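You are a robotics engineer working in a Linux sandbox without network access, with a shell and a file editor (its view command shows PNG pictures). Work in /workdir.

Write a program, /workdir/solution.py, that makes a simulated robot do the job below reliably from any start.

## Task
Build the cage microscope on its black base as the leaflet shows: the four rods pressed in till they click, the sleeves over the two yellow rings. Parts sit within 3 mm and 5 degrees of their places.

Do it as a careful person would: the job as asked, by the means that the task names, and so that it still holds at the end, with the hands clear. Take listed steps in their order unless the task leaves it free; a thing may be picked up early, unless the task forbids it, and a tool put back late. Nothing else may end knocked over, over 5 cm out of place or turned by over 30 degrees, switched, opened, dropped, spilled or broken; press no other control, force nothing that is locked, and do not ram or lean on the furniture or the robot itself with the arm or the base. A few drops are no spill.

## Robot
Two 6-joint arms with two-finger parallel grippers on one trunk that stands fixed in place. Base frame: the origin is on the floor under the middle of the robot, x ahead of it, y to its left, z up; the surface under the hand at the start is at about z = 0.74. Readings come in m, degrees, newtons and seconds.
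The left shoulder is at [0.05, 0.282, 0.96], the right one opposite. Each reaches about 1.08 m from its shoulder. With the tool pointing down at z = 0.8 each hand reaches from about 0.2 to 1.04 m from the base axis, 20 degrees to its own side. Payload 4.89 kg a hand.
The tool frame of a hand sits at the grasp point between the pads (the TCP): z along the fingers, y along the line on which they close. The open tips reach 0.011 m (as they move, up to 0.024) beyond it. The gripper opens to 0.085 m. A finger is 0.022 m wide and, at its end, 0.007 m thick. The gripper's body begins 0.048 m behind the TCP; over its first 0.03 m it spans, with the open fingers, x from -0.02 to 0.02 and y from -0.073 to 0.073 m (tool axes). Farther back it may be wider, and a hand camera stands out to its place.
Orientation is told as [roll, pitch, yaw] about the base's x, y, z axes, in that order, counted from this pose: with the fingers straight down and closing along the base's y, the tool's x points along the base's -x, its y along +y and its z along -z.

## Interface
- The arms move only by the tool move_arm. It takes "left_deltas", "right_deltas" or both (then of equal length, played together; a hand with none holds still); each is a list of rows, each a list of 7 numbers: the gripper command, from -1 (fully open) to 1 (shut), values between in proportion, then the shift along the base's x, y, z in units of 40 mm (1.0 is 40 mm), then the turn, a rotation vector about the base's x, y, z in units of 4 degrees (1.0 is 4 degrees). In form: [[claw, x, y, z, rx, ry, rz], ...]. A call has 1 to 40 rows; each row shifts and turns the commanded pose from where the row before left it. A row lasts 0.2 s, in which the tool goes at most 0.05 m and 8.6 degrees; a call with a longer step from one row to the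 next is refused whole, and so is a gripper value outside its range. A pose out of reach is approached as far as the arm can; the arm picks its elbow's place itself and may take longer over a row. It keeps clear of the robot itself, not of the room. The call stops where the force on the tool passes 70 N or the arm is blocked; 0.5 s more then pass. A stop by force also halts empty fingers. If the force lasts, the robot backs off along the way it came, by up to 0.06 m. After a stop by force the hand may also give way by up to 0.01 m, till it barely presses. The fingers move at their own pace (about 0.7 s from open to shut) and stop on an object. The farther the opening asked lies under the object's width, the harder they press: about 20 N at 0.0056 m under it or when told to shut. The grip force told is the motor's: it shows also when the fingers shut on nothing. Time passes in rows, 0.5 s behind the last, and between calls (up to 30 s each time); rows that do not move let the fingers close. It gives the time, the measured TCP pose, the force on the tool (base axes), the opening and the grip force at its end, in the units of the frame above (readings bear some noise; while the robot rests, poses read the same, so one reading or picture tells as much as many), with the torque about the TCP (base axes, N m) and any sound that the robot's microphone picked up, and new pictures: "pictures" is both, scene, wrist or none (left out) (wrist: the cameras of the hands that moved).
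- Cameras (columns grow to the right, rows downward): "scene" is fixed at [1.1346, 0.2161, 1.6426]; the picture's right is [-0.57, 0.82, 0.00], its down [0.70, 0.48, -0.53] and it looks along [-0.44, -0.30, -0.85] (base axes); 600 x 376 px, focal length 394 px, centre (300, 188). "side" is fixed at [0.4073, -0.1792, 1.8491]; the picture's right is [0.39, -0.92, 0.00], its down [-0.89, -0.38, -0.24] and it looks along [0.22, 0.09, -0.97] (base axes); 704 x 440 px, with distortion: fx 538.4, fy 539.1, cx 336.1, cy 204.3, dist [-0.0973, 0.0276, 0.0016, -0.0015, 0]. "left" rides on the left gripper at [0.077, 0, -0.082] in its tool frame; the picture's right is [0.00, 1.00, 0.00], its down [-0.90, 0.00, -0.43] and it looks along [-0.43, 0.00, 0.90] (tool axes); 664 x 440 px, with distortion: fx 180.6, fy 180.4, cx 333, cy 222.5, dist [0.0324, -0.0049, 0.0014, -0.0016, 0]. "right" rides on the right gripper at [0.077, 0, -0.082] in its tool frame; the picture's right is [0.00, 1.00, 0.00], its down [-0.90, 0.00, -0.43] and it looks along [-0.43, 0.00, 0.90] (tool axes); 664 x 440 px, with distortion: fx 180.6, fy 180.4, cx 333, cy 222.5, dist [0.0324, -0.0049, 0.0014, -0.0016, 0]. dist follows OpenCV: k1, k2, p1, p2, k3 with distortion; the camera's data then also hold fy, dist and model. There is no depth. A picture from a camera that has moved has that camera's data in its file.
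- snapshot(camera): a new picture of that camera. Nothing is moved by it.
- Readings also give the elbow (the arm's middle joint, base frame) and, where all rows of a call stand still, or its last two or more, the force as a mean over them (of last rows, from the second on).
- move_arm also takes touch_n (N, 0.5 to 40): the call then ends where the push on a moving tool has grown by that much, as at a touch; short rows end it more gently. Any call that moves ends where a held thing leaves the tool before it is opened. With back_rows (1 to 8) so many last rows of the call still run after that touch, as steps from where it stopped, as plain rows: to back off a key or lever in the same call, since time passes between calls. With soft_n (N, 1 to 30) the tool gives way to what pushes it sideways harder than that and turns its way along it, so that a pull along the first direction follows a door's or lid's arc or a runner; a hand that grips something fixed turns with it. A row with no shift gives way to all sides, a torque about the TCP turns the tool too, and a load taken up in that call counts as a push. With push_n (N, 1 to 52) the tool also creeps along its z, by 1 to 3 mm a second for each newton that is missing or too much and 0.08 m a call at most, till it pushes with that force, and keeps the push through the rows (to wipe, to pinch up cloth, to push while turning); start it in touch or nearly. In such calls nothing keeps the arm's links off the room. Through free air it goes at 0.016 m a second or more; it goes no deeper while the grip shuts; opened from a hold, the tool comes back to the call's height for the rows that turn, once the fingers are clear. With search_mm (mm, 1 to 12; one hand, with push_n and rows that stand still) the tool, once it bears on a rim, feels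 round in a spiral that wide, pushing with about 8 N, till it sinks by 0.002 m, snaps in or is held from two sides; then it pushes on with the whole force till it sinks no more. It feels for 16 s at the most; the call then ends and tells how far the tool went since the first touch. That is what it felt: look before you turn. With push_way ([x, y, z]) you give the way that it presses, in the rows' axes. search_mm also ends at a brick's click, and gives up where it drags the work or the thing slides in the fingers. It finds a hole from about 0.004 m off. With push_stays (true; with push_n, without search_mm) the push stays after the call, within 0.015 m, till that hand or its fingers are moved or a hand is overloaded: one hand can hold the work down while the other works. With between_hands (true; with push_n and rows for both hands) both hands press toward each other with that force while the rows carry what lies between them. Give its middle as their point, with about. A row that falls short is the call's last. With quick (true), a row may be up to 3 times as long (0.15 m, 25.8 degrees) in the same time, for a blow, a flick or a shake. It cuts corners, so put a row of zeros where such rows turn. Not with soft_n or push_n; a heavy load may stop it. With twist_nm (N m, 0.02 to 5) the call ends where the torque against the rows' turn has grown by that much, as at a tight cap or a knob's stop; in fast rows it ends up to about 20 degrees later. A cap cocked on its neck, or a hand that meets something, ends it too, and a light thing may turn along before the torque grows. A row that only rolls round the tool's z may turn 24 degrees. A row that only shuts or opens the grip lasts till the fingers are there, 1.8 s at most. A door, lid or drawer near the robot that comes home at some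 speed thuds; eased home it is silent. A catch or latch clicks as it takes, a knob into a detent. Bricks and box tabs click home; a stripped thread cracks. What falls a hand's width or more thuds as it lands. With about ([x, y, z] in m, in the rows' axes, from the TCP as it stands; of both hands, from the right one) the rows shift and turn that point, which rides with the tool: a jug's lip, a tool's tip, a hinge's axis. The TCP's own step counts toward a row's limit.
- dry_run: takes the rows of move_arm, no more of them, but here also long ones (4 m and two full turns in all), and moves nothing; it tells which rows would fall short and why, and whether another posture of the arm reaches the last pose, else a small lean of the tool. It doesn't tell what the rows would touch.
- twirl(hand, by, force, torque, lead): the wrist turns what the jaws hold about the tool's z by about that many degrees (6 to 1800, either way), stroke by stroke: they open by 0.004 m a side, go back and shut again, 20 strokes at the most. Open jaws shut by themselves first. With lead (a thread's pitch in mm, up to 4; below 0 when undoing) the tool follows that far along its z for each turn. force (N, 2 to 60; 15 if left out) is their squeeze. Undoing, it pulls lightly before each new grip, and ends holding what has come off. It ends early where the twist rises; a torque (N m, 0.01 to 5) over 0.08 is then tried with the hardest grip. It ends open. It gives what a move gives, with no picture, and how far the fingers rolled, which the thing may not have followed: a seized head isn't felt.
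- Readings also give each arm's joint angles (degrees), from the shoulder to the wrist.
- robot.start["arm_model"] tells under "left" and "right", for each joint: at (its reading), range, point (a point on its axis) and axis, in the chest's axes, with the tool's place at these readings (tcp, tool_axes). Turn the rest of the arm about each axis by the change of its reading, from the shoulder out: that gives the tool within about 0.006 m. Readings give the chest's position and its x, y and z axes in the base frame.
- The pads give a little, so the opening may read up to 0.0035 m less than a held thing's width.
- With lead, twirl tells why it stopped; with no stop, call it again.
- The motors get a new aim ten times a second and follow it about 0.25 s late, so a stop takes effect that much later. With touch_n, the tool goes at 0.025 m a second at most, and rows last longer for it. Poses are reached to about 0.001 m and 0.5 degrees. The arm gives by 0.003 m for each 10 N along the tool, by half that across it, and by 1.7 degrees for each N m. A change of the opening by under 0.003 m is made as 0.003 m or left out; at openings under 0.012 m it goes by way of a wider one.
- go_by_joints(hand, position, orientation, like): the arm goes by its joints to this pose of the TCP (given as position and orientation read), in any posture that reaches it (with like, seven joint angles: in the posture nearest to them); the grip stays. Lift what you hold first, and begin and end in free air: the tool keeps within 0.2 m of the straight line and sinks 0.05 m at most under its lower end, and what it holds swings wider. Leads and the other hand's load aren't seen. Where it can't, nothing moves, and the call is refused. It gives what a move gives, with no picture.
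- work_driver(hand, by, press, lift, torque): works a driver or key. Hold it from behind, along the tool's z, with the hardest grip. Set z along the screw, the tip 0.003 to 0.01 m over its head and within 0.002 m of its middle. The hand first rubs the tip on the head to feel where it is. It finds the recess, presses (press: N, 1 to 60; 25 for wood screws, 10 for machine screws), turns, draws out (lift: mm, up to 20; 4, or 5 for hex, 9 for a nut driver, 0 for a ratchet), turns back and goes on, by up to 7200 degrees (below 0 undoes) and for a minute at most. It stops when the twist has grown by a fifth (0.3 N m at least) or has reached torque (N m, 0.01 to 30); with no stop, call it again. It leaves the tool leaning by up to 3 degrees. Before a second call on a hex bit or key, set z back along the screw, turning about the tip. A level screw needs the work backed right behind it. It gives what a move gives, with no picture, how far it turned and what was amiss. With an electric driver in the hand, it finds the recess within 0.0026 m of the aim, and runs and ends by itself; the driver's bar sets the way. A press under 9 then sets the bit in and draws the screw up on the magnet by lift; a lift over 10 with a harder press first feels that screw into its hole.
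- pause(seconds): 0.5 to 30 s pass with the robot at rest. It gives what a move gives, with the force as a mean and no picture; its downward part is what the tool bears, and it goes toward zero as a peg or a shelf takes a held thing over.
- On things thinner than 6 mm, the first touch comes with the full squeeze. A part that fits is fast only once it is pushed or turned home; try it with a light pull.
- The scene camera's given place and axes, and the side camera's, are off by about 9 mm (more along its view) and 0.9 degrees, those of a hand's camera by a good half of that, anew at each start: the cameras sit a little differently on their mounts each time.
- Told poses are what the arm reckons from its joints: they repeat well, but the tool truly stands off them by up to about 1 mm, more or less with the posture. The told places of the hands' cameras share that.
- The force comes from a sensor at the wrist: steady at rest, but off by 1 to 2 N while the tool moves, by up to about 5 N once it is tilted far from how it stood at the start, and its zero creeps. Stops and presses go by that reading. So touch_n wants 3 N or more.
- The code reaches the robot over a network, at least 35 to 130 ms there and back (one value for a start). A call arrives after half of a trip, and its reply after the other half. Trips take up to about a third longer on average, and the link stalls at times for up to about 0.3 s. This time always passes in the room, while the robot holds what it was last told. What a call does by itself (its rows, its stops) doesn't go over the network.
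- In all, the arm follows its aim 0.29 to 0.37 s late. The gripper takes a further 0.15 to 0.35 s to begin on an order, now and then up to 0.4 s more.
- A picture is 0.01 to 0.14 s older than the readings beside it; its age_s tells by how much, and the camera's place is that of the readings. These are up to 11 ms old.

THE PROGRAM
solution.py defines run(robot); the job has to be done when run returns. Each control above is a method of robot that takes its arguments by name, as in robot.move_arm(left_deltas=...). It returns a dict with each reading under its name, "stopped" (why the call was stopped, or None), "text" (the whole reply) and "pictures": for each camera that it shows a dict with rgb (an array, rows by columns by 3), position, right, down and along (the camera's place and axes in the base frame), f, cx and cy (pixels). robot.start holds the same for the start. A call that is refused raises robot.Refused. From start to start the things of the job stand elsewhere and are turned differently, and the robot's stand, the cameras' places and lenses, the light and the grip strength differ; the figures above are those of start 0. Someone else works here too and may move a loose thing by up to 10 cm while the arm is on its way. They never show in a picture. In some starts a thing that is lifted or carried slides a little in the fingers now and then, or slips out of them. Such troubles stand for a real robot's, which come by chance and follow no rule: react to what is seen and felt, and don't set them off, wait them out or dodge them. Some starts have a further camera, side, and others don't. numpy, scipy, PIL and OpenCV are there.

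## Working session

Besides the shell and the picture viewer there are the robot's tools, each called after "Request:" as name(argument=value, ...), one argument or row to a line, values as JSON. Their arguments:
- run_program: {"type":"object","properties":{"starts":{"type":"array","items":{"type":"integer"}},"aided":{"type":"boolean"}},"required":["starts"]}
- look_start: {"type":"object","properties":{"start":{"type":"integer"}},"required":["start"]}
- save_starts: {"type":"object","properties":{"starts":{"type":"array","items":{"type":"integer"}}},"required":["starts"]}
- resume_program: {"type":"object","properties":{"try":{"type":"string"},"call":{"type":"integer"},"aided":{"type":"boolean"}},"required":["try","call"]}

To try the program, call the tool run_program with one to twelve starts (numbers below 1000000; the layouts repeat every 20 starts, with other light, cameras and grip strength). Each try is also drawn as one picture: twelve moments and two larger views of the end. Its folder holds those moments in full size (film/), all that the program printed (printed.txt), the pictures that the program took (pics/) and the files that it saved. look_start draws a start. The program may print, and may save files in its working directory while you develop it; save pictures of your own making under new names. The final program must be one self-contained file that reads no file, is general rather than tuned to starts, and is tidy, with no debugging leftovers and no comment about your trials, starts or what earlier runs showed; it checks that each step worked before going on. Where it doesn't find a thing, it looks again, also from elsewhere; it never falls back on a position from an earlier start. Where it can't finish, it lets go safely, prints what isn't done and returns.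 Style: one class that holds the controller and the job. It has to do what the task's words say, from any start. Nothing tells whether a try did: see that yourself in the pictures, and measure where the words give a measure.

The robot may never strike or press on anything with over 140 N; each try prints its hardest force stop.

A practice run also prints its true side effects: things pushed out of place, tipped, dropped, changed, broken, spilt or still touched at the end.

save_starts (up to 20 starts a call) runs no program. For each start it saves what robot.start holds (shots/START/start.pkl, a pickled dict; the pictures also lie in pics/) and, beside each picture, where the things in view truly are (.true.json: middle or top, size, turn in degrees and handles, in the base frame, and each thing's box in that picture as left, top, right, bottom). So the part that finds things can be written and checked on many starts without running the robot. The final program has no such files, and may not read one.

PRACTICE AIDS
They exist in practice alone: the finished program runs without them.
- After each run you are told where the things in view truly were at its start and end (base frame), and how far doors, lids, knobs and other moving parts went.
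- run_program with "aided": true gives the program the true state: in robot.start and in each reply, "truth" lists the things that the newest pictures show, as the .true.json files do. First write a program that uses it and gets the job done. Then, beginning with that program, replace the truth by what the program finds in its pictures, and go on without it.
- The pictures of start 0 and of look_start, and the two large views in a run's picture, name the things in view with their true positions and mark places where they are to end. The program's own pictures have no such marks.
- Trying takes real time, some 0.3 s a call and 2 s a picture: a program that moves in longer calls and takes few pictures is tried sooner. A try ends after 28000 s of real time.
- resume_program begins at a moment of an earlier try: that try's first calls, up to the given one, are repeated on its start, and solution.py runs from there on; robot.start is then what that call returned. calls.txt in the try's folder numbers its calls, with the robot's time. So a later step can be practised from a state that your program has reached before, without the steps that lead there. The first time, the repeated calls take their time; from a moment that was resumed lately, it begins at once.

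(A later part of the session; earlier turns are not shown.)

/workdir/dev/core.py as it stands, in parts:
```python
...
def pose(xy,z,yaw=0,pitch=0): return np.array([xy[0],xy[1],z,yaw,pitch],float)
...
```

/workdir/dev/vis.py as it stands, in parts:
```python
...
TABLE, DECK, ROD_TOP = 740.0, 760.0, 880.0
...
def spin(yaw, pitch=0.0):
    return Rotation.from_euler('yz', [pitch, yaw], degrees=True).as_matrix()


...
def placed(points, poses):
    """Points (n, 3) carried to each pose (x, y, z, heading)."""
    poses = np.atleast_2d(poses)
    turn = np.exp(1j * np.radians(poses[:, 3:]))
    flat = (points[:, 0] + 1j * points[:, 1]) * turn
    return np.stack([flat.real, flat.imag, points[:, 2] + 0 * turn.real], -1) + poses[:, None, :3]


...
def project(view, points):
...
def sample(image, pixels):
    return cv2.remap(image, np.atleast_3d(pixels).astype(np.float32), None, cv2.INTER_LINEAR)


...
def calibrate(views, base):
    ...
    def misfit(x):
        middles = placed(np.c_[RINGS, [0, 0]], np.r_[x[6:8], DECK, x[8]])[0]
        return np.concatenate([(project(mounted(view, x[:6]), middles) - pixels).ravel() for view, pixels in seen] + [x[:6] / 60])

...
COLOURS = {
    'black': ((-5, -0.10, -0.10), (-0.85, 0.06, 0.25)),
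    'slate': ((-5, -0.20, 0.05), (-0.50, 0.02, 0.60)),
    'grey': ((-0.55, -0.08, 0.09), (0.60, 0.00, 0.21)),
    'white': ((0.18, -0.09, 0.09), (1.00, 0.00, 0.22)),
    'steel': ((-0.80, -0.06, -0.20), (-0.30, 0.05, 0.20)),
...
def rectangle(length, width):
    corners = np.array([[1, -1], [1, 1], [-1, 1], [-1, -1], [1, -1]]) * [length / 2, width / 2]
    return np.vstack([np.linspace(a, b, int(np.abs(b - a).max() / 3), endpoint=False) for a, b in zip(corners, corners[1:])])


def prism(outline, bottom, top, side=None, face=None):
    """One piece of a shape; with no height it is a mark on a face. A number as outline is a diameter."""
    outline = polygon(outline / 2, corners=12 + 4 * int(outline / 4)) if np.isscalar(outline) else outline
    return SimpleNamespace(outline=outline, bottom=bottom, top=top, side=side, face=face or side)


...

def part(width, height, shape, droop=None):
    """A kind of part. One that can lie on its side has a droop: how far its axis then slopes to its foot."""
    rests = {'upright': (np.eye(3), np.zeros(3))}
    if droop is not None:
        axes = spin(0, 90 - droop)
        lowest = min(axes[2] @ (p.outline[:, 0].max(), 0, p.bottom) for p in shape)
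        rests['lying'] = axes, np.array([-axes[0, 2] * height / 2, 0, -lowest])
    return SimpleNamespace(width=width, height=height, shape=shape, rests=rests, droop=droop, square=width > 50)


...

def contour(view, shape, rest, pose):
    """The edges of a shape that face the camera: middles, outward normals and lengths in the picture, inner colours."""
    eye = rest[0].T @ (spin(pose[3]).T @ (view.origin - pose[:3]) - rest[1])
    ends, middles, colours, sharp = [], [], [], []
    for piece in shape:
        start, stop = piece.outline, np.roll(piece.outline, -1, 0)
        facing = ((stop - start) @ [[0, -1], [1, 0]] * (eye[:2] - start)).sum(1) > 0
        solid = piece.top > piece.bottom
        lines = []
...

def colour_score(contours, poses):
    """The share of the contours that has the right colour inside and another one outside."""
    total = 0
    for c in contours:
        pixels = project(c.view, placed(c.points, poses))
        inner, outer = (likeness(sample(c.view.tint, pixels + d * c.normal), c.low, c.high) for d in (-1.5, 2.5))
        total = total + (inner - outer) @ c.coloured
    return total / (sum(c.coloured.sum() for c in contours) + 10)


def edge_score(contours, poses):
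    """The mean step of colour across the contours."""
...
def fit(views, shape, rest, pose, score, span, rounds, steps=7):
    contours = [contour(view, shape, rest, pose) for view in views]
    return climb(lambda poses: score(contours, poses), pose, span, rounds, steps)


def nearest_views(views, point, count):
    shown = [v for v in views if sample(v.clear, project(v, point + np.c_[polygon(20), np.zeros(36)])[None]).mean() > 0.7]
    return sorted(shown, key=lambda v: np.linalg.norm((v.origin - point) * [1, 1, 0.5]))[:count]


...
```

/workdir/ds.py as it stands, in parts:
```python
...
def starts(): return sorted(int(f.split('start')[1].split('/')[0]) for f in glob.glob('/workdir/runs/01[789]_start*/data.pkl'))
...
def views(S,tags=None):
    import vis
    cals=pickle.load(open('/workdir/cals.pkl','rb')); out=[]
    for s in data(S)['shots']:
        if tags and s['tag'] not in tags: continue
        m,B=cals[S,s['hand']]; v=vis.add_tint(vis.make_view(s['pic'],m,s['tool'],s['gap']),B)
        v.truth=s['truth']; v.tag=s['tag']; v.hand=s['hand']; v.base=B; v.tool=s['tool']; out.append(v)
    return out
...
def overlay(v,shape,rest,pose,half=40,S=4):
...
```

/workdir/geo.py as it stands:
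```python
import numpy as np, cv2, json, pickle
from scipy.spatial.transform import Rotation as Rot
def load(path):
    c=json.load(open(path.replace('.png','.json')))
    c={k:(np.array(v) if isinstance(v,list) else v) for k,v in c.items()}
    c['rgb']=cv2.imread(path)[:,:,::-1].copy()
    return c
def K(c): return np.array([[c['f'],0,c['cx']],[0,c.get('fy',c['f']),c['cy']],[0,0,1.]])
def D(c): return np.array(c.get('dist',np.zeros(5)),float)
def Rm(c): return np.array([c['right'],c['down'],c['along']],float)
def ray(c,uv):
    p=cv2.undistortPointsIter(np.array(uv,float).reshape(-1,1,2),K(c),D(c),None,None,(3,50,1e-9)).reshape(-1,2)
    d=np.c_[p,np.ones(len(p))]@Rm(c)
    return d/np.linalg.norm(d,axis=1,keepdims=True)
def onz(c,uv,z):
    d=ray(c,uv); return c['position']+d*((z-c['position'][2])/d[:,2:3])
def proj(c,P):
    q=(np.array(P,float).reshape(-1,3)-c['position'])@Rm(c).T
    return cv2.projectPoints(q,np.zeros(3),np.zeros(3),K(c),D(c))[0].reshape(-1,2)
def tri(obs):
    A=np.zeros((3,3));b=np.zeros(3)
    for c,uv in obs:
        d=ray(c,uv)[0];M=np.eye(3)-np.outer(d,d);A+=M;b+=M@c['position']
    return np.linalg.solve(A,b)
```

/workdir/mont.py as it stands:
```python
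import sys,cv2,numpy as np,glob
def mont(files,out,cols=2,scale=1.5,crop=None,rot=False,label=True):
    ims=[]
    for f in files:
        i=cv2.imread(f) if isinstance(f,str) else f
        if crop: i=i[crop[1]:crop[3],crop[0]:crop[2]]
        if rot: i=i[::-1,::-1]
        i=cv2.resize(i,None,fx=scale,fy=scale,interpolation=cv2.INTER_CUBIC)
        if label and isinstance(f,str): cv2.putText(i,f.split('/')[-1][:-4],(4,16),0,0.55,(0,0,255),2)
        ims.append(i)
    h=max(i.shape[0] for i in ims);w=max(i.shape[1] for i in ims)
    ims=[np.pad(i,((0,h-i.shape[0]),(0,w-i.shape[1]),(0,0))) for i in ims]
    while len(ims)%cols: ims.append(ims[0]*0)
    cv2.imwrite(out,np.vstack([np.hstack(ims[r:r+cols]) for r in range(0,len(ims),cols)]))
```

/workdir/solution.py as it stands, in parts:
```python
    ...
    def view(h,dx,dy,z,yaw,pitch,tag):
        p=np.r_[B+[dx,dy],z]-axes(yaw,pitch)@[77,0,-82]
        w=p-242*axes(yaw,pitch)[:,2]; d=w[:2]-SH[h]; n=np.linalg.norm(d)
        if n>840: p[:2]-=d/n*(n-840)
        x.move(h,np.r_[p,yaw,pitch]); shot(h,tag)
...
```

View /workdir/v/a.png

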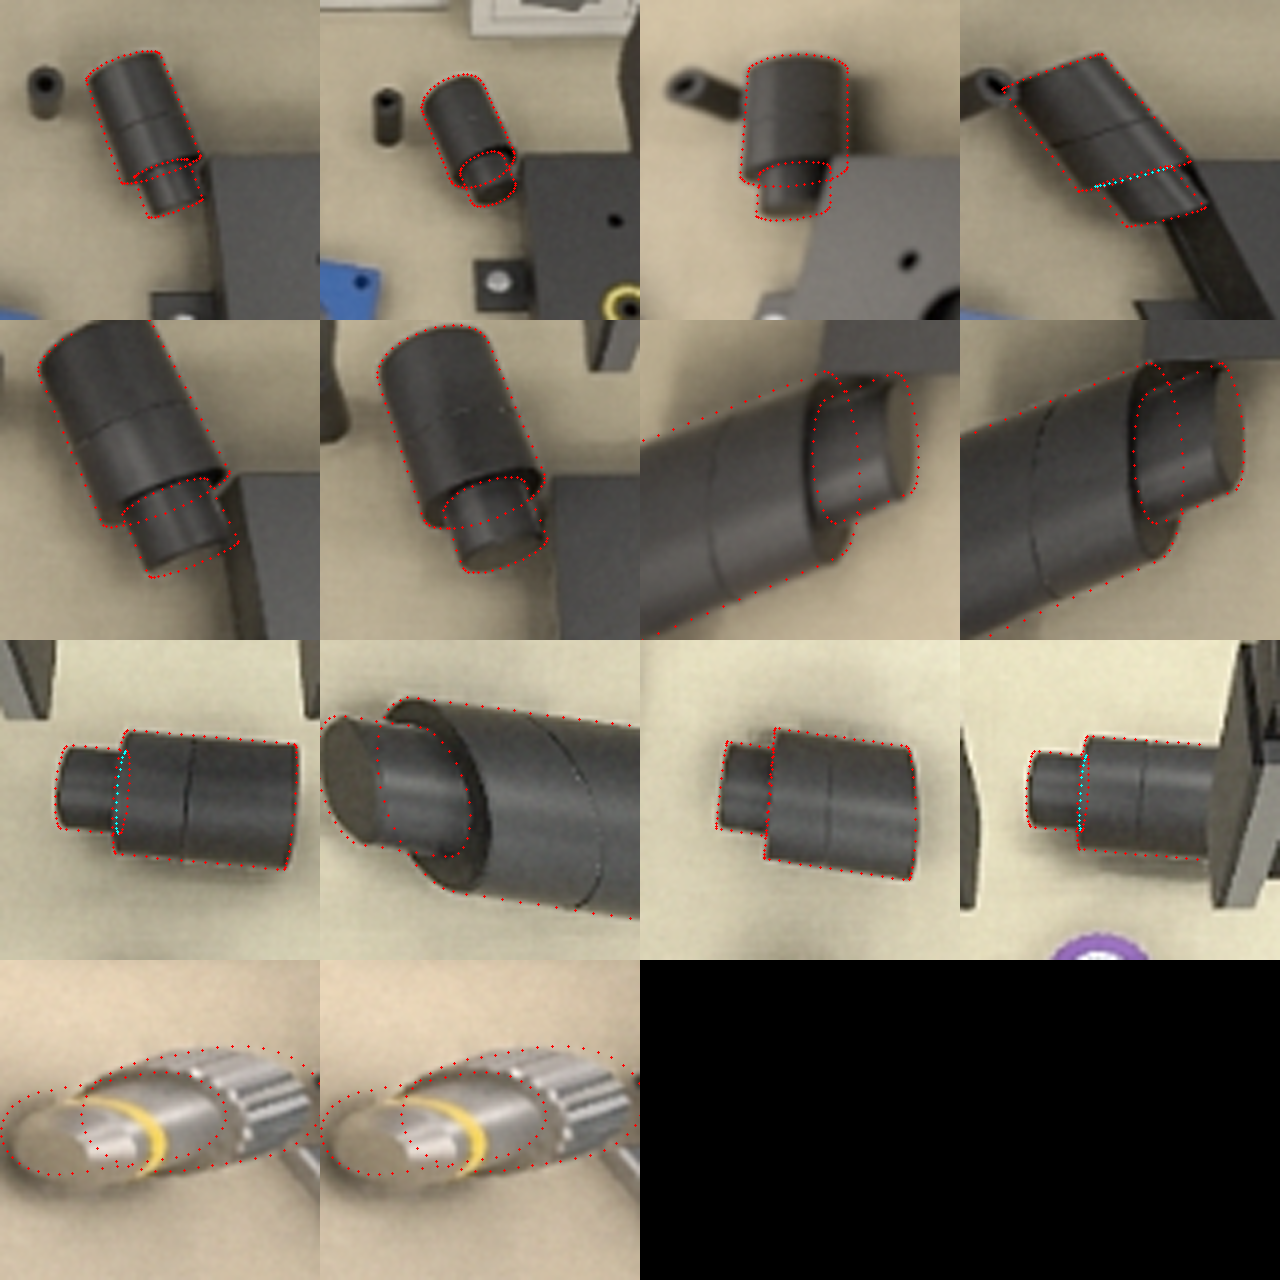

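```bash
cd /workdir; python3 - <<'E'
s=open('/workdir/dev/vis.py').read()
a=s.index("def contour("); b=s.index("def colour_score(")
s=s[:a]+'''def prism_edges(piece, eye):
    """The edges of a prism that show from the eye: both ends, the colour within, and whether each outlines it or is crisp."""
    start, stop = piece.outline, np.roll(piece.outline, -1, 0)
    facing = (((stop - start) @ [[0, -1], [1, 0]] * (eye[:2] - start)).sum(1) > 0) & (piece.top > piece.bottom)
    ends = [(piece.top, eye[2] > piece.top, piece.face)]
    if piece.top > piece.bottom:
        ends.append((piece.bottom, eye[2] < piece.bottom, piece.side))
    edges = [((*a, z), (*b, z), colour if shown else piece.side, shown != near, z == piece.top)
             for z, shown, colour in ends for a, b, near in zip(start, stop, facing) if shown or near]
    levels = np.linspace(piece.bottom, piece.top, int((piece.top - piece.bottom) / 3) + 2)
    return edges + [((*corner, a), (*corner, b), piece.side, True, True)
                    for corner in start[facing != np.roll(facing, 1)] for a, b in zip(levels, levels[1:])]


def contour(view, shape, rest, pose):
    """The edges of a shape as the view has them: middles, outward normals, colours within and weights."""
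    axes, origin = rest
    eye = axes.T @ (spin(pose[3]).T @ (view.origin - pose[:3]) - origin)
    edges = [(k, *edge) for k, piece in enumerate(shape) for edge in prism_edges(piece, eye)]
    owner, start, stop, colour, outlines, crisp = (np.array(column) for column in zip(*edges))
    cores = np.array([(*piece.outline.mean(0), (piece.bottom + piece.top) / 2) for piece in shape])
    first, last, core = (project(view, placed(p @ axes.T + origin, pose))[0] for p in (start, stop, cores[owner]))
    middle, length = (first + last) / 2, np.linalg.norm(last - first, axis=1) + 1e-6
    normal = (last - first) @ [[0, -1], [1, 0]] / length[:, None]
    normal *= np.sign((normal * (middle - core)).sum(1))[:, None]
    length *= sample(view.clear, [middle])[0] > 0.99
    solids = [k for k, piece in enumerate(shape) if piece.top > piece.bottom]
    for k in solids:
        rim = (owner == k) & outlines
        covered = ((middle[:, None] - middle[rim]) * normal[rim]).sum(-1).max(1) < 0
        length[covered & (owner != k) & np.isin(owner, solids)] = 0
    low, high = np.moveaxis([COLOURS.get(c, np.full((2, 3), 9)) for c in colour], 1, 0)
    return SimpleNamespace(view=view, points=(start + stop) / 2 @ axes.T + origin, normal=normal, low=low, high=high,
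                           coloured=length * outlines * (low[:, 0] < 9), crisp=length * crisp)


'''+s[b:]
s=s.replace("def part(width","UPRIGHT = np.eye(3), np.zeros(3)\n\n\ndef part(width").replace("{'upright': (np.eye(3), np.zeros(3))}","{'upright': UPRIGHT}")
s=s.replace("np.r_[x[6:8], DECK, x[8]])[0]","np.r_[x[6:8], DECK + 0.2, x[8]])[0]")
open('/workdir/dev/vis.py','w').write(s)
E
cat > t7.py <<'E'
from ds import *
from vis import *
from mont import mont
from scipy.optimize import minimize
ims=[]
for S in starts()[::2]:
  V=views(S,('survey','rack')); B=V[0].base
  for nm,c,x0 in (('rack',[-15.5,300],[175,30,39]),('stand',[-20,-200],[40,150,25])):
    p=np.r_[B[:2]+c,740,0]; near=nearest_views([v for v in V if (v.hand=='left')==(nm=='rack')],p[:3],6)
    p,s=fit(near,[prism(rectangle(*x0[:2]),0,x0[2],'wood')],UPRIGHT,p,colour_score,(8,8,0,3),2)
    def sc(x): return -edge_score([contour(v,[prism(rectangle(*x[:2]),x[2]-6,x[2],'wood')],UPRIGHT,p+[x[3],x[4],0,x[5]]) for v in near],p+[x[3],x[4],0,x[5]])[0]
    x=np.r_[x0,0,0,0.]
    for st in (2,1,.5,.25):
      for it in range(2):
        for k in range(6): x=min((x+np.eye(6)[k]*d*st*(.2 if k==5 else 1) for d in (-2,-1,0,1,2)),key=sc)
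    p=p+[x[3],x[4],0,x[5]]; print(S,nm,x[:3],p[:2]-B[:2],round(p[3],1),round(s,2),round(sc(x),2),end=' | ')
    if nm=='rack': rp=p; rv=near
  print()
  for k in range(4):
    h=np.r_[rp[:2]+[45*(k-1.5),0],740,0]
    up,s1=fit(rv,[prism(6,120,139.3,'steel')],UPRIGHT,h,edge_score,(6,6,0,0),4,15)
    lo,s2=fit(rv,[prism(6,45,65,'steel')],UPRIGHT,h,edge_score,(3,3,0,0),4,9)
    print('    ',(up-h)[:2],round(s1,2),(lo-h)[:2],round(s2,2),end='')
    if k==1 and len(ims)<12: ims+=[overlay(v,[prism(6,120,139.3,'steel')],UPRIGHT,up,30,4) for v in rv[:4]]
  print()
mont(ims,'v/a.png',6,1)
E
time python3 t7.py
```

```text
20 rack [175.    29.75  35.  ] [-14.93 300.  ] 0.0 0.7 -0.16 | 20 stand [ 40.  154.5  20. ] [ -25.52 -198.92] -0.0 0.64 -0.13 | 
     [ 1.92 -3.74] 0.22 [ 0.8 -1.6] 0.15     [ 1.92 -3.17] 0.2 [ 0.68 -1.85] 0.16     [ 2.11 -3.14] 0.21 [ 0.62 -1.78] 0.15     [ 2.   -3.63] 0.22 [ 0.11 -1.95] 0.14
22 rack [175.    29.75  35.5 ] [-15.57 299.5 ] -0.0 0.69 -0.16 | 22 stand [ 39.5  157.5   17.75] [ -25.27 -198.98] 0.1 0.64 -0.13 | 
     [ 1.71 -3.62] 0.22 [ 0.62 -1.33] 0.18     [ 1.8  -3.17] 0.21 [ 0.57 -1.62] 0.17     [ 2.11 -3.03] 0.2 [ 0.55 -1.5 ] 0.16     [ 1.85 -3.43] 0.22 [ 0.4  -1.45] 0.16
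24 rack [172.75  30.    37.  ] [-16.57 300.25] 0.0 0.7 -0.15 | 24 stand [ 40.  158.5  17. ] [ -24.73 -199.17] 0.1 0.63 -0.13 | 
     [ 2.65 -3.37] 0.17 [ 1.33 -1.08] 0.15     [ 2.71 -2.91] 0.18 [ 1.33 -1.27] 0.15     [ 2.83 -2.72] 0.17 [ 1.45 -1.05] 0.14     [ 2.65 -3.06] 0.17 [ 1.15 -1.38] 0.15
26 rack [174.5   29.75  36.25] [-14.75 299.43] 0.4 0.78 -0.15 | 26 stand [ 39.75 155.    17.25] [ -25.02 -197.73] -0.0 0.63 -0.13 | 
     [ 1.45 -2.78] 0.2 [-0.47 -2.5 ] 0.15     [ 1.71 -3.17] 0.16 [1.67 2.32] 0.13     [ 1.91 -2.83] 0.19 [0.73 0.07] 0.15     [ 2.54 -2.97] 0.2 [-0.05 -0.08] 0.15
28 rack [175.    29.75  35.5 ] [-15.32 301.07] -0.0 0.7 -0.16 | 28 stand [ 39.25 157.5   17.75] [ -25.02 -199.17] 0.1 0.61 -0.14 | 
     [ 1.8  -3.24] 0.21 [ 0.45 -1.32] 0.18     [ 1.8  -3.22] 0.21 [ 0.57 -1.22] 0.18     [ 1.92 -2.95] 0.21 [ 0.58 -1.32] 0.16     [ 1.8 -3. ] 0.22 [ 0.47 -1.52] 0.15
30 rack [174.75  29.75  35.5 ] [-14.15 299.43] 0.0 0.69 -0.15 | 30 stand [ 39.5  157.75  17.25] [ -25.27 -199.17] 0.1 0.62 -0.14 | 
     [ 1.58 -3.77] 0.18 [ 0.68 -1.95] 0.16     [ 1.77 -3.37] 0.19 [ 0.57 -1.63] 0.15     [ 1.71 -3.57] 0.19 [ 0.57 -1.52] 0.14     [ 1.92 -3.43] 0.2 [ 0.5 -1.8] 0.14
32 rack [174.5  30.   35.5] [-14.97 298.9 ] -0.1 0.68 -0.14 | 32 stand [ 44.5  155.    17.75] [ -27.77 -211.95] 0.1 0.61 -0.08 | 
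     [ 1.92 -3.63] 0.17 [ 1.15 -1.73] 0.14     [ 2.19 -3.37] 0.17 [ 0.95 -1.73] 0.14     [ 2.   -3.63] 0.17 [ 0.63 -1.57] 0.13     [ 2.23 -3.57] 0.18 [ 1.17 -1.28] 0.13
real	0m40.456s
user	0m40.273s
sys	0m0.295s
```

View /workdir/v/a.png

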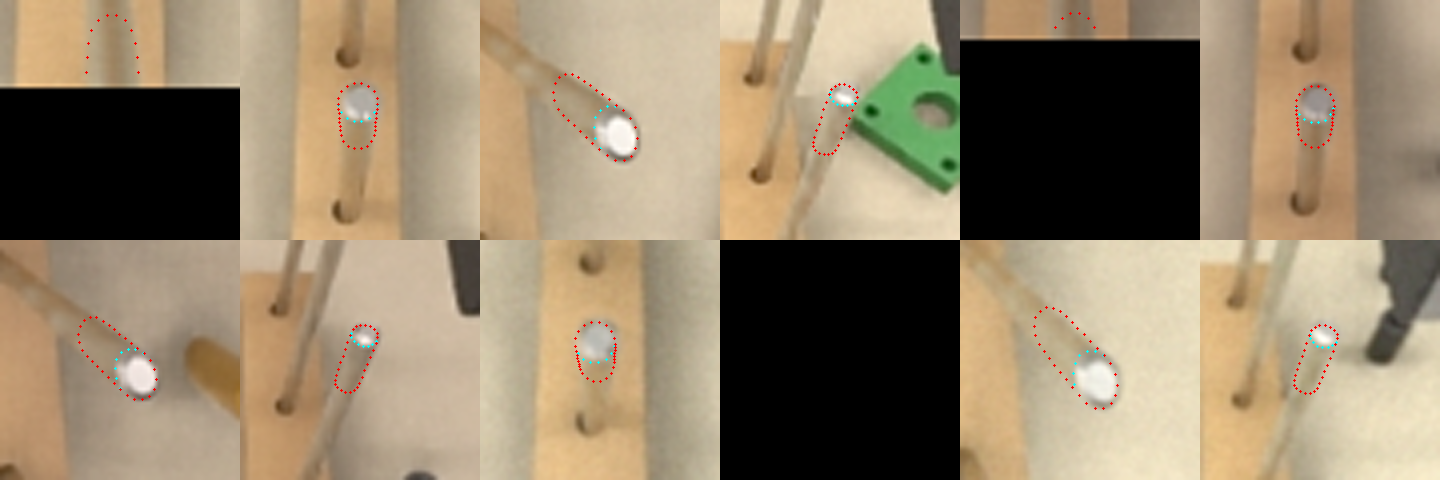

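```bash
cd /workdir; python3 -c "
from ds import *
from mont import mont
V=views(29,('first','survey')); print(V[0].base)
import json
ims=[V[k].rgb.astype(np.uint8)[:,:,::-1].copy() for k in (0,8)]
a=cv2.imread('shots/9/pics/000_scene.png'); b=cv2.imread('shots/9/pics/000_side.png')
mont([a,b]+[cv2.imread('shots/9/pics/000_left.png'),cv2.imread('shots/9/pics/000_right.png')],'v/a.png',2,1)
"
```

```text
[614.61 -19.88 760.     0.03]
```

View /workdir/v/a.png

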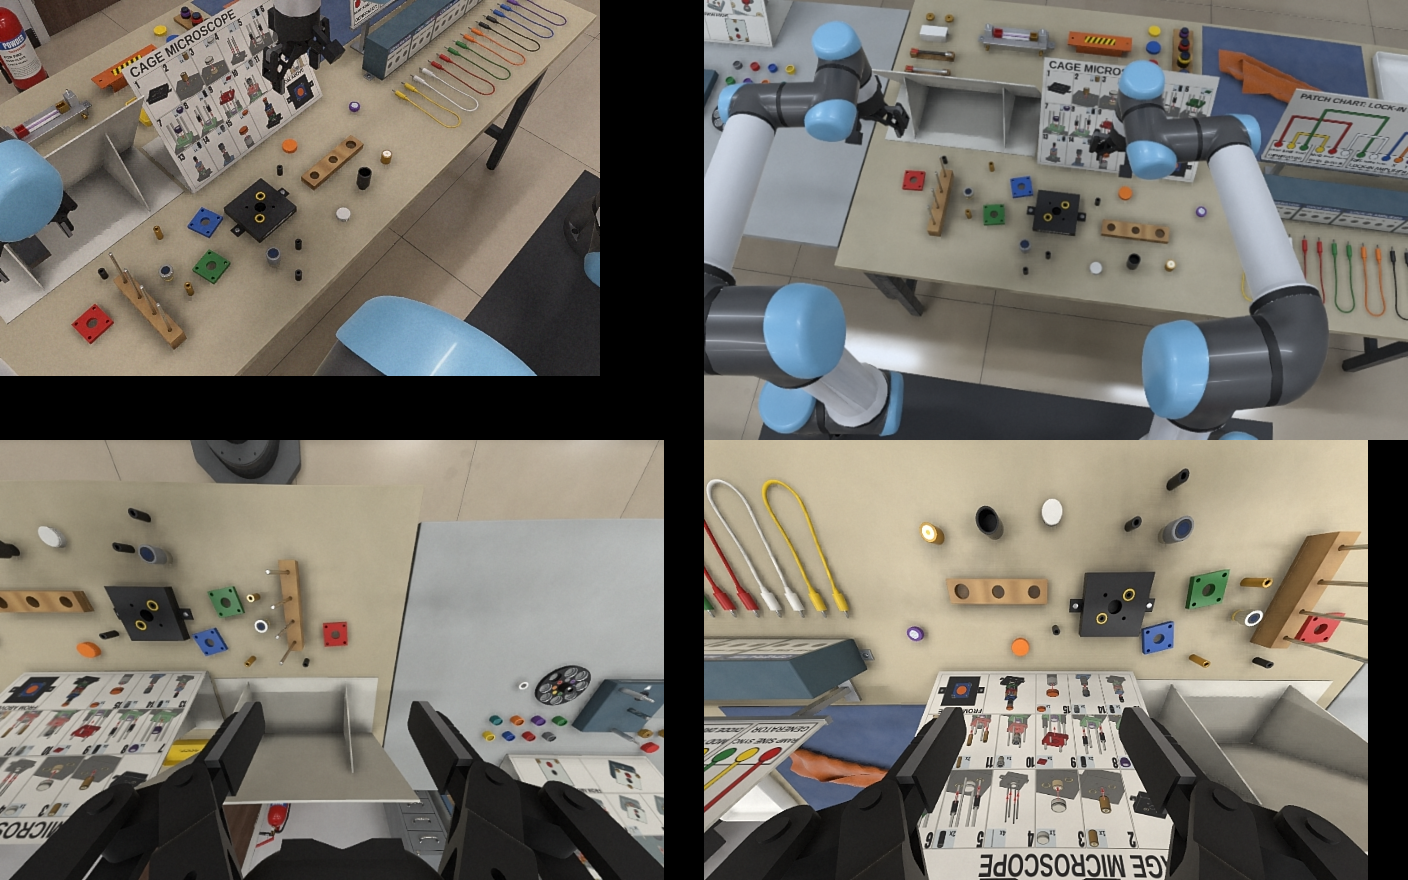

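```bash
cd /workdir; python3 -c "
from geo import *
np.set_printoptions(precision=0,suppress=True)
c={k:load(f'shots/9/pics/000_{k}.png') for k in ('scene','side','left','right')}; B=np.array([614.6,-19.9,740])
t=lambda *o: tri([(c[k],uv) for k,uv in o])*1e3-B
print('leaf TL',t(('scene',(124,72)),('side',(344,59))))
print('leaf BL',t(('scene',(193,193)),('side',(333,165)),('right',(432,232))))
print('leaf BR',t(('scene',(322,100)),('side',(492,181)),('right',(236,232))))
print('card TL',t(('left',(415,360)),('side',(168,70))),'TR',t(('left',(224,363)),('scene',(131,104))))
print('gusset top',t(('left',(354,332)),('side',(206,86))))
for uv in ((377,238),(346,246),(246,246)): print(onz(c['left'],uv,.74)*1e3-B)
print('table left',onz(c['left'],(420,70),.74)*1e3-B,onz(c['left'],(385,280),.74)*1e3-B,'front',onz(c['left'],(200,43),.74)*1e3-B)
print('gen',onz(c['right'],(157,200),.74)*1e3-B,onz(c['right'],(170,215),.74)*1e3-B,t(('right',(100,228)),('scene',(364,50))),'plug',onz(c['right'],(145,170),.74)*1e3-B,onz(c['right'],(75,40),.74)*1e3-B)
"; cat kin.py | head -40; python3 - <<'E'
import pickle,numpy as np
d=pickle.load(open('/workdir/shots/0/start.pkl','rb')); print(d['arm_model']['left']); print([k for k in d]); print((np.load('/workdir/bases.npy')*1e3).round().tolist())
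E
```

```text
leaf TL [345.  61. 195.]
leaf BL [139.  80.   4.]
leaf BR [ 187. -387.  -77.]
card TL [200. 480. 270.] TR [284. 141. 206.]
gusset top [215. 403. 213.]
[[167. 500.   0.]]
[[193. 418.   0.]]
[[192. 146.   0.]]
table left [[-185.  540.    0.]] [[313. 539.   0.]] front [[-219.  157.    0.]]
gen [[  67. -502.    0.]] [[ 101. -489.    0.]] [  -7. -276.  264.] plug [[   6. -499.    0.]] [[-181. -515.    0.]]
import numpy as np
from scipy.spatial.transform import Rotation as Rot
def fk(m,q,chest):
    R=np.eye(3); t=np.zeros(3); ax=[];pt=[]
    for j in (0,1,3,4,5,6):
        a=R@np.array(m['axis'][j]); a/=np.linalg.norm(a); p=R@np.array(m['point'][j])+t
        ax.append(a);pt.append(p)
        Q=Rot.from_rotvec(a*np.radians(q[j]-m['at'][j])).as_matrix()
        R=Q@R; t=Q@(t-p)+p
    p=R@np.array(m['tcp'])+t; ax=np.array(ax); pt=np.array(pt)
    J=np.c_[np.cross(ax,p-pt),ax].T
    return p+chest,R@np.array(m['tool_axes']).T,J
{'at': [4.04, 10.53, 0.0, 92.75, 103.26, 89.98, 3.99], 'range': [[-170.0, 170.0], [-95.0, 112.0], [0.0, 0.0], [2.0, 164.0], [-66.0, 273.0], [-170.0, 170.0], [-175.0, 175.0]], 'point': [[0.06, 0.42, 0.0], [0.0503, 0.2823, 0.0], [0.0503, 0.2823, 0.0], [0.137, 0.4075, 0.4178], [0.5176, 0.3807, 0.3278], [0.5086, 0.254, 0.3278], [0.6083, 0.2469, 0.2277]], 'axis': [[0.0, 0.0, -1.0], [0.0704, 0.9975, 0.0], [0.0, 0.0, 0.0], [0.0704, 0.9975, 0.0], [-0.0704, -0.9975, 0.0], [0.9975, -0.0704, -0.0004], [0.0004, 0.0002, 1.0]], 'slides': [False, False, False, False, False, False, False], 'tcp': [0.6083, 0.2469, 0.0857], 'tool_axes': [[-1.0, 0.0008, 0.0004], [0.0008, 1.0, -0.0002], [-0.0004, -0.0002, -1.0]]}
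['stopped', 'text', 'time_s', 'left_position', 'left_orientation', 'left_ft_force', 'left_wrist_torque', 'left_finger_gap', 'left_grip_force', 'left_joint angles', 'left_elbow', 'right_position', 'right_orientation', 'right_ft_force', 'right_wrist_torque', 'right_finger_gap', 'right_grip_force', 'right_joint angles', 'right_elbow', 'chest position', 'chest axes', 'pictures', 'arm_model']
[[764.0, -124.0], [662.0, -166.0], [616.0, -174.0], [620.0, -122.0], [716.0, -20.0], [612.0, -124.0], [760.0, -180.0], [758.0, -172.0], [724.0, -26.0], [614.0, -24.0], [656.0, -174.0], [602.0, 42.0], [718.0, -72.0], [610.0, -18.0], [662.0, -24.0], [614.0, -70.0], [616.0, -22.0], [752.0, -14.0], [612.0, -18.0], [664.0, -66.0]]
```

```bash
cd /workdir; cat > t8.py <<'E'
from ds import *
import geo
from mont import mont
Bs=np.load('bases.npy'); ims=[]
for s in range(20):
    best=None
    for cam in ('side','right','scene'):
        try: c=geo.load(f'shots/{s}/pics/000_{cam}.png')
        except Exception: continue
        u,v=np.meshgrid(np.linspace(.085,-.345,300),np.linspace(.34,0,230)); a=np.radians(35)
        P=np.stack([Bs[s][0]+.145+v*np.sin(a),Bs[s][1]+u,.74+v*np.cos(a)],-1)
        uv=geo.proj(c,P.reshape(-1,3)).reshape(230,300,2).astype(np.float32); o=cv2.remap(c['rgb'],uv[...,0],uv[...,1],cv2.INTER_CUBIC)
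        q=np.abs(cv2.Laplacian(cv2.GaussianBlur(o,(0,0),1),cv2.CV_32F)).mean()
        if best is None or q>best[0]: best=(q,o)
    ims.append(best[1][:,:,::-1])
mont(ims,'v/a.png',5,1)
E
python3 t8.py
```

```text
(no output)
```

View /workdir/v/a.png

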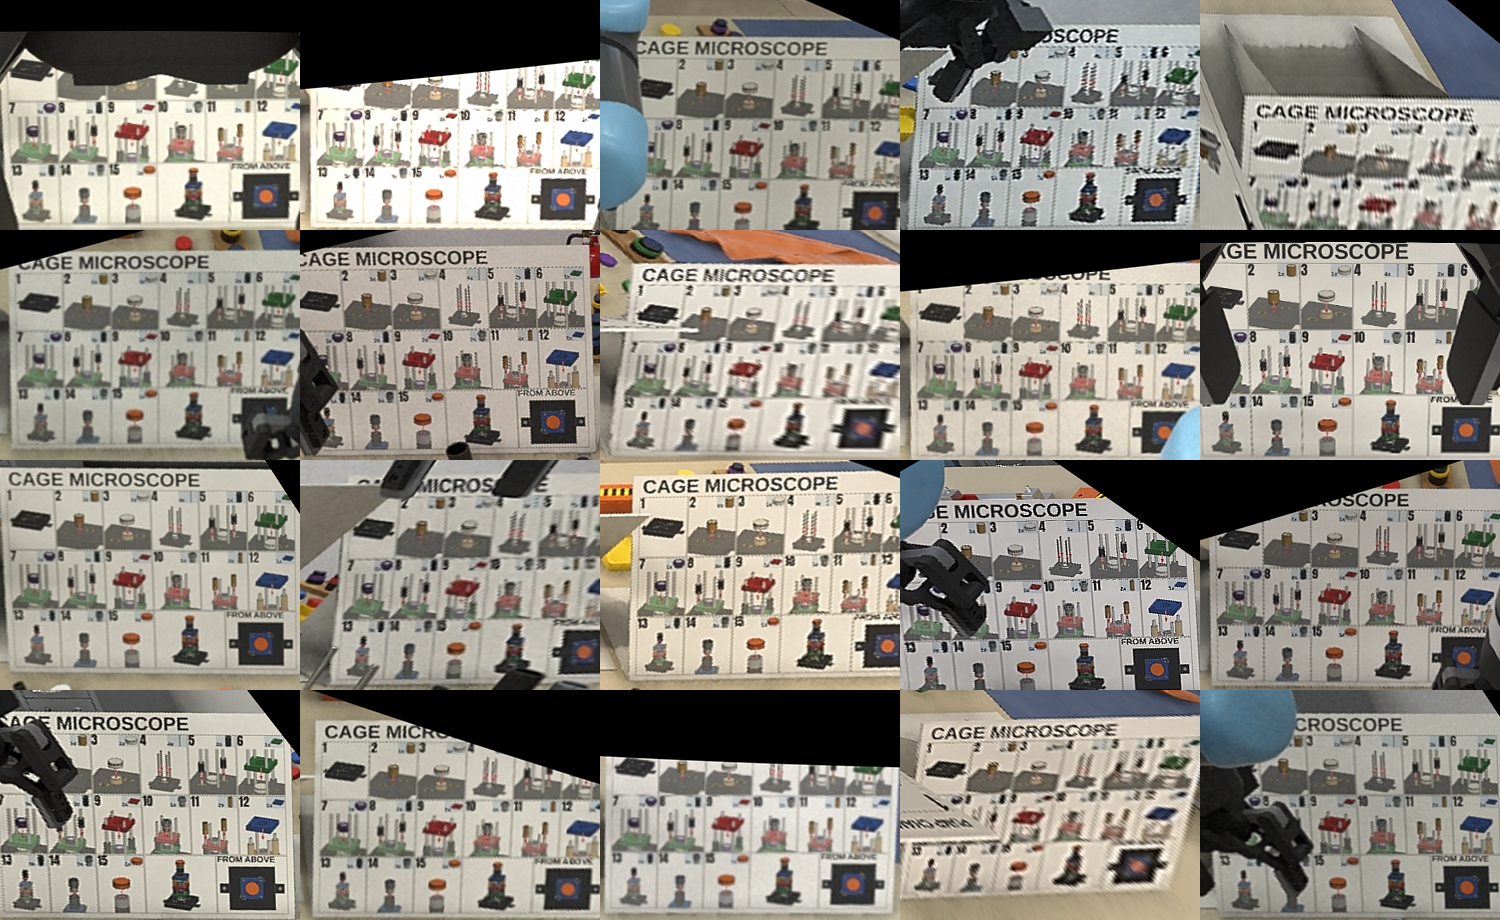

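```bash
cd /workdir; python3 - <<'E'
import json,glob,numpy as np
Bs=np.load('bases.npy')*1e3
for s in range(20):
    T={(t['name'],tuple(t['centre'])):t for f in glob.glob(f'shots/{s}/pics/*.true.json') for t in json.load(open(f))['things']}
    r=[(round(min(np.hypot(c[0]*1e3-60,c[1]*1e3-y) for y in (420,-420))),n[:12]) for n,c in T]
    print(s,len(T),sorted(r)[-2:],end=' | ')
E
echo; grep -h -i -m3 -E "heard|snap" runs/01[34]_start13/*.txt | head -5; sed -n 1,6p runs/016_start13/calls.txt | cut -c1-200
```

```text
0 16 [(870, 'eyepiece cov'), (916, 'short cage s')] | 1 16 [(717, 'cage objecti'), (726, 'blue cage pl')] | 2 16 [(687, 'red cage pla'), (695, 'lamp puck')] | 3 16 [(734, 'long cage sl'), (754, 'blue cage pl')] | 4 16 [(829, 'cage objecti'), (834, 'long cage sl')] | 5 16 [(722, 'short cage s'), (728, 'blue cage pl')] | 6 16 [(864, 'lamp puck'), (913, 'long cage sl')] | 7 16 [(814, 'red cage pla'), (870, 'blue cage pl')] | 8 16 [(783, 'short cage s'), (808, 'green cage p')] | 9 16 [(705, 'blue cage pl'), (708, 'long cage sl')] | 10 16 [(768, 'cage objecti'), (784, 'red cage pla')] | 11 16 [(724, 'draw tube'), (772, 'short cage s')] | 12 16 [(836, 'short cage s'), (862, 'short cage s')] | 13 16 [(695, 'blue cage pl'), (731, 'draw tube')] | 14 16 [(759, 'short cage s'), (762, 'draw tube')] | 15 16 [(673, 'red cage pla'), (747, 'short cage s')] | 16 16 [(693, 'cage objecti'), (736, 'short cage s')] | 17 16 [(839, 'blue cage pl'), (872, 'short cage s')] | 18 16 [(728, 'short cage s'), (776, 'short cage s')] | 19 16 [(715, 'short cage s'), (729, 'green cage p')] | 
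4 6.9 s snapshot
6 8.6 s snapshot
9 11.4 s snapshot
63 t100 l [634.4 -43.  831.6] [  0.8  -1.9 -45. ] [-13.69   1.41  37.52] pressed 8 heard: snap
84 t137 l [636.1  -2.2 832.2] [ 0.2 -0.3 45.2] [ 0.41 -5.43  9.85] pressed 3 heard: snap
1 2.3 s move_arm
2 4.0 s move_arm
3 6.8 s move_arm
4 6.9 s snapshot
5 8.6 s move_arm
6 8.6 s snapshot
```

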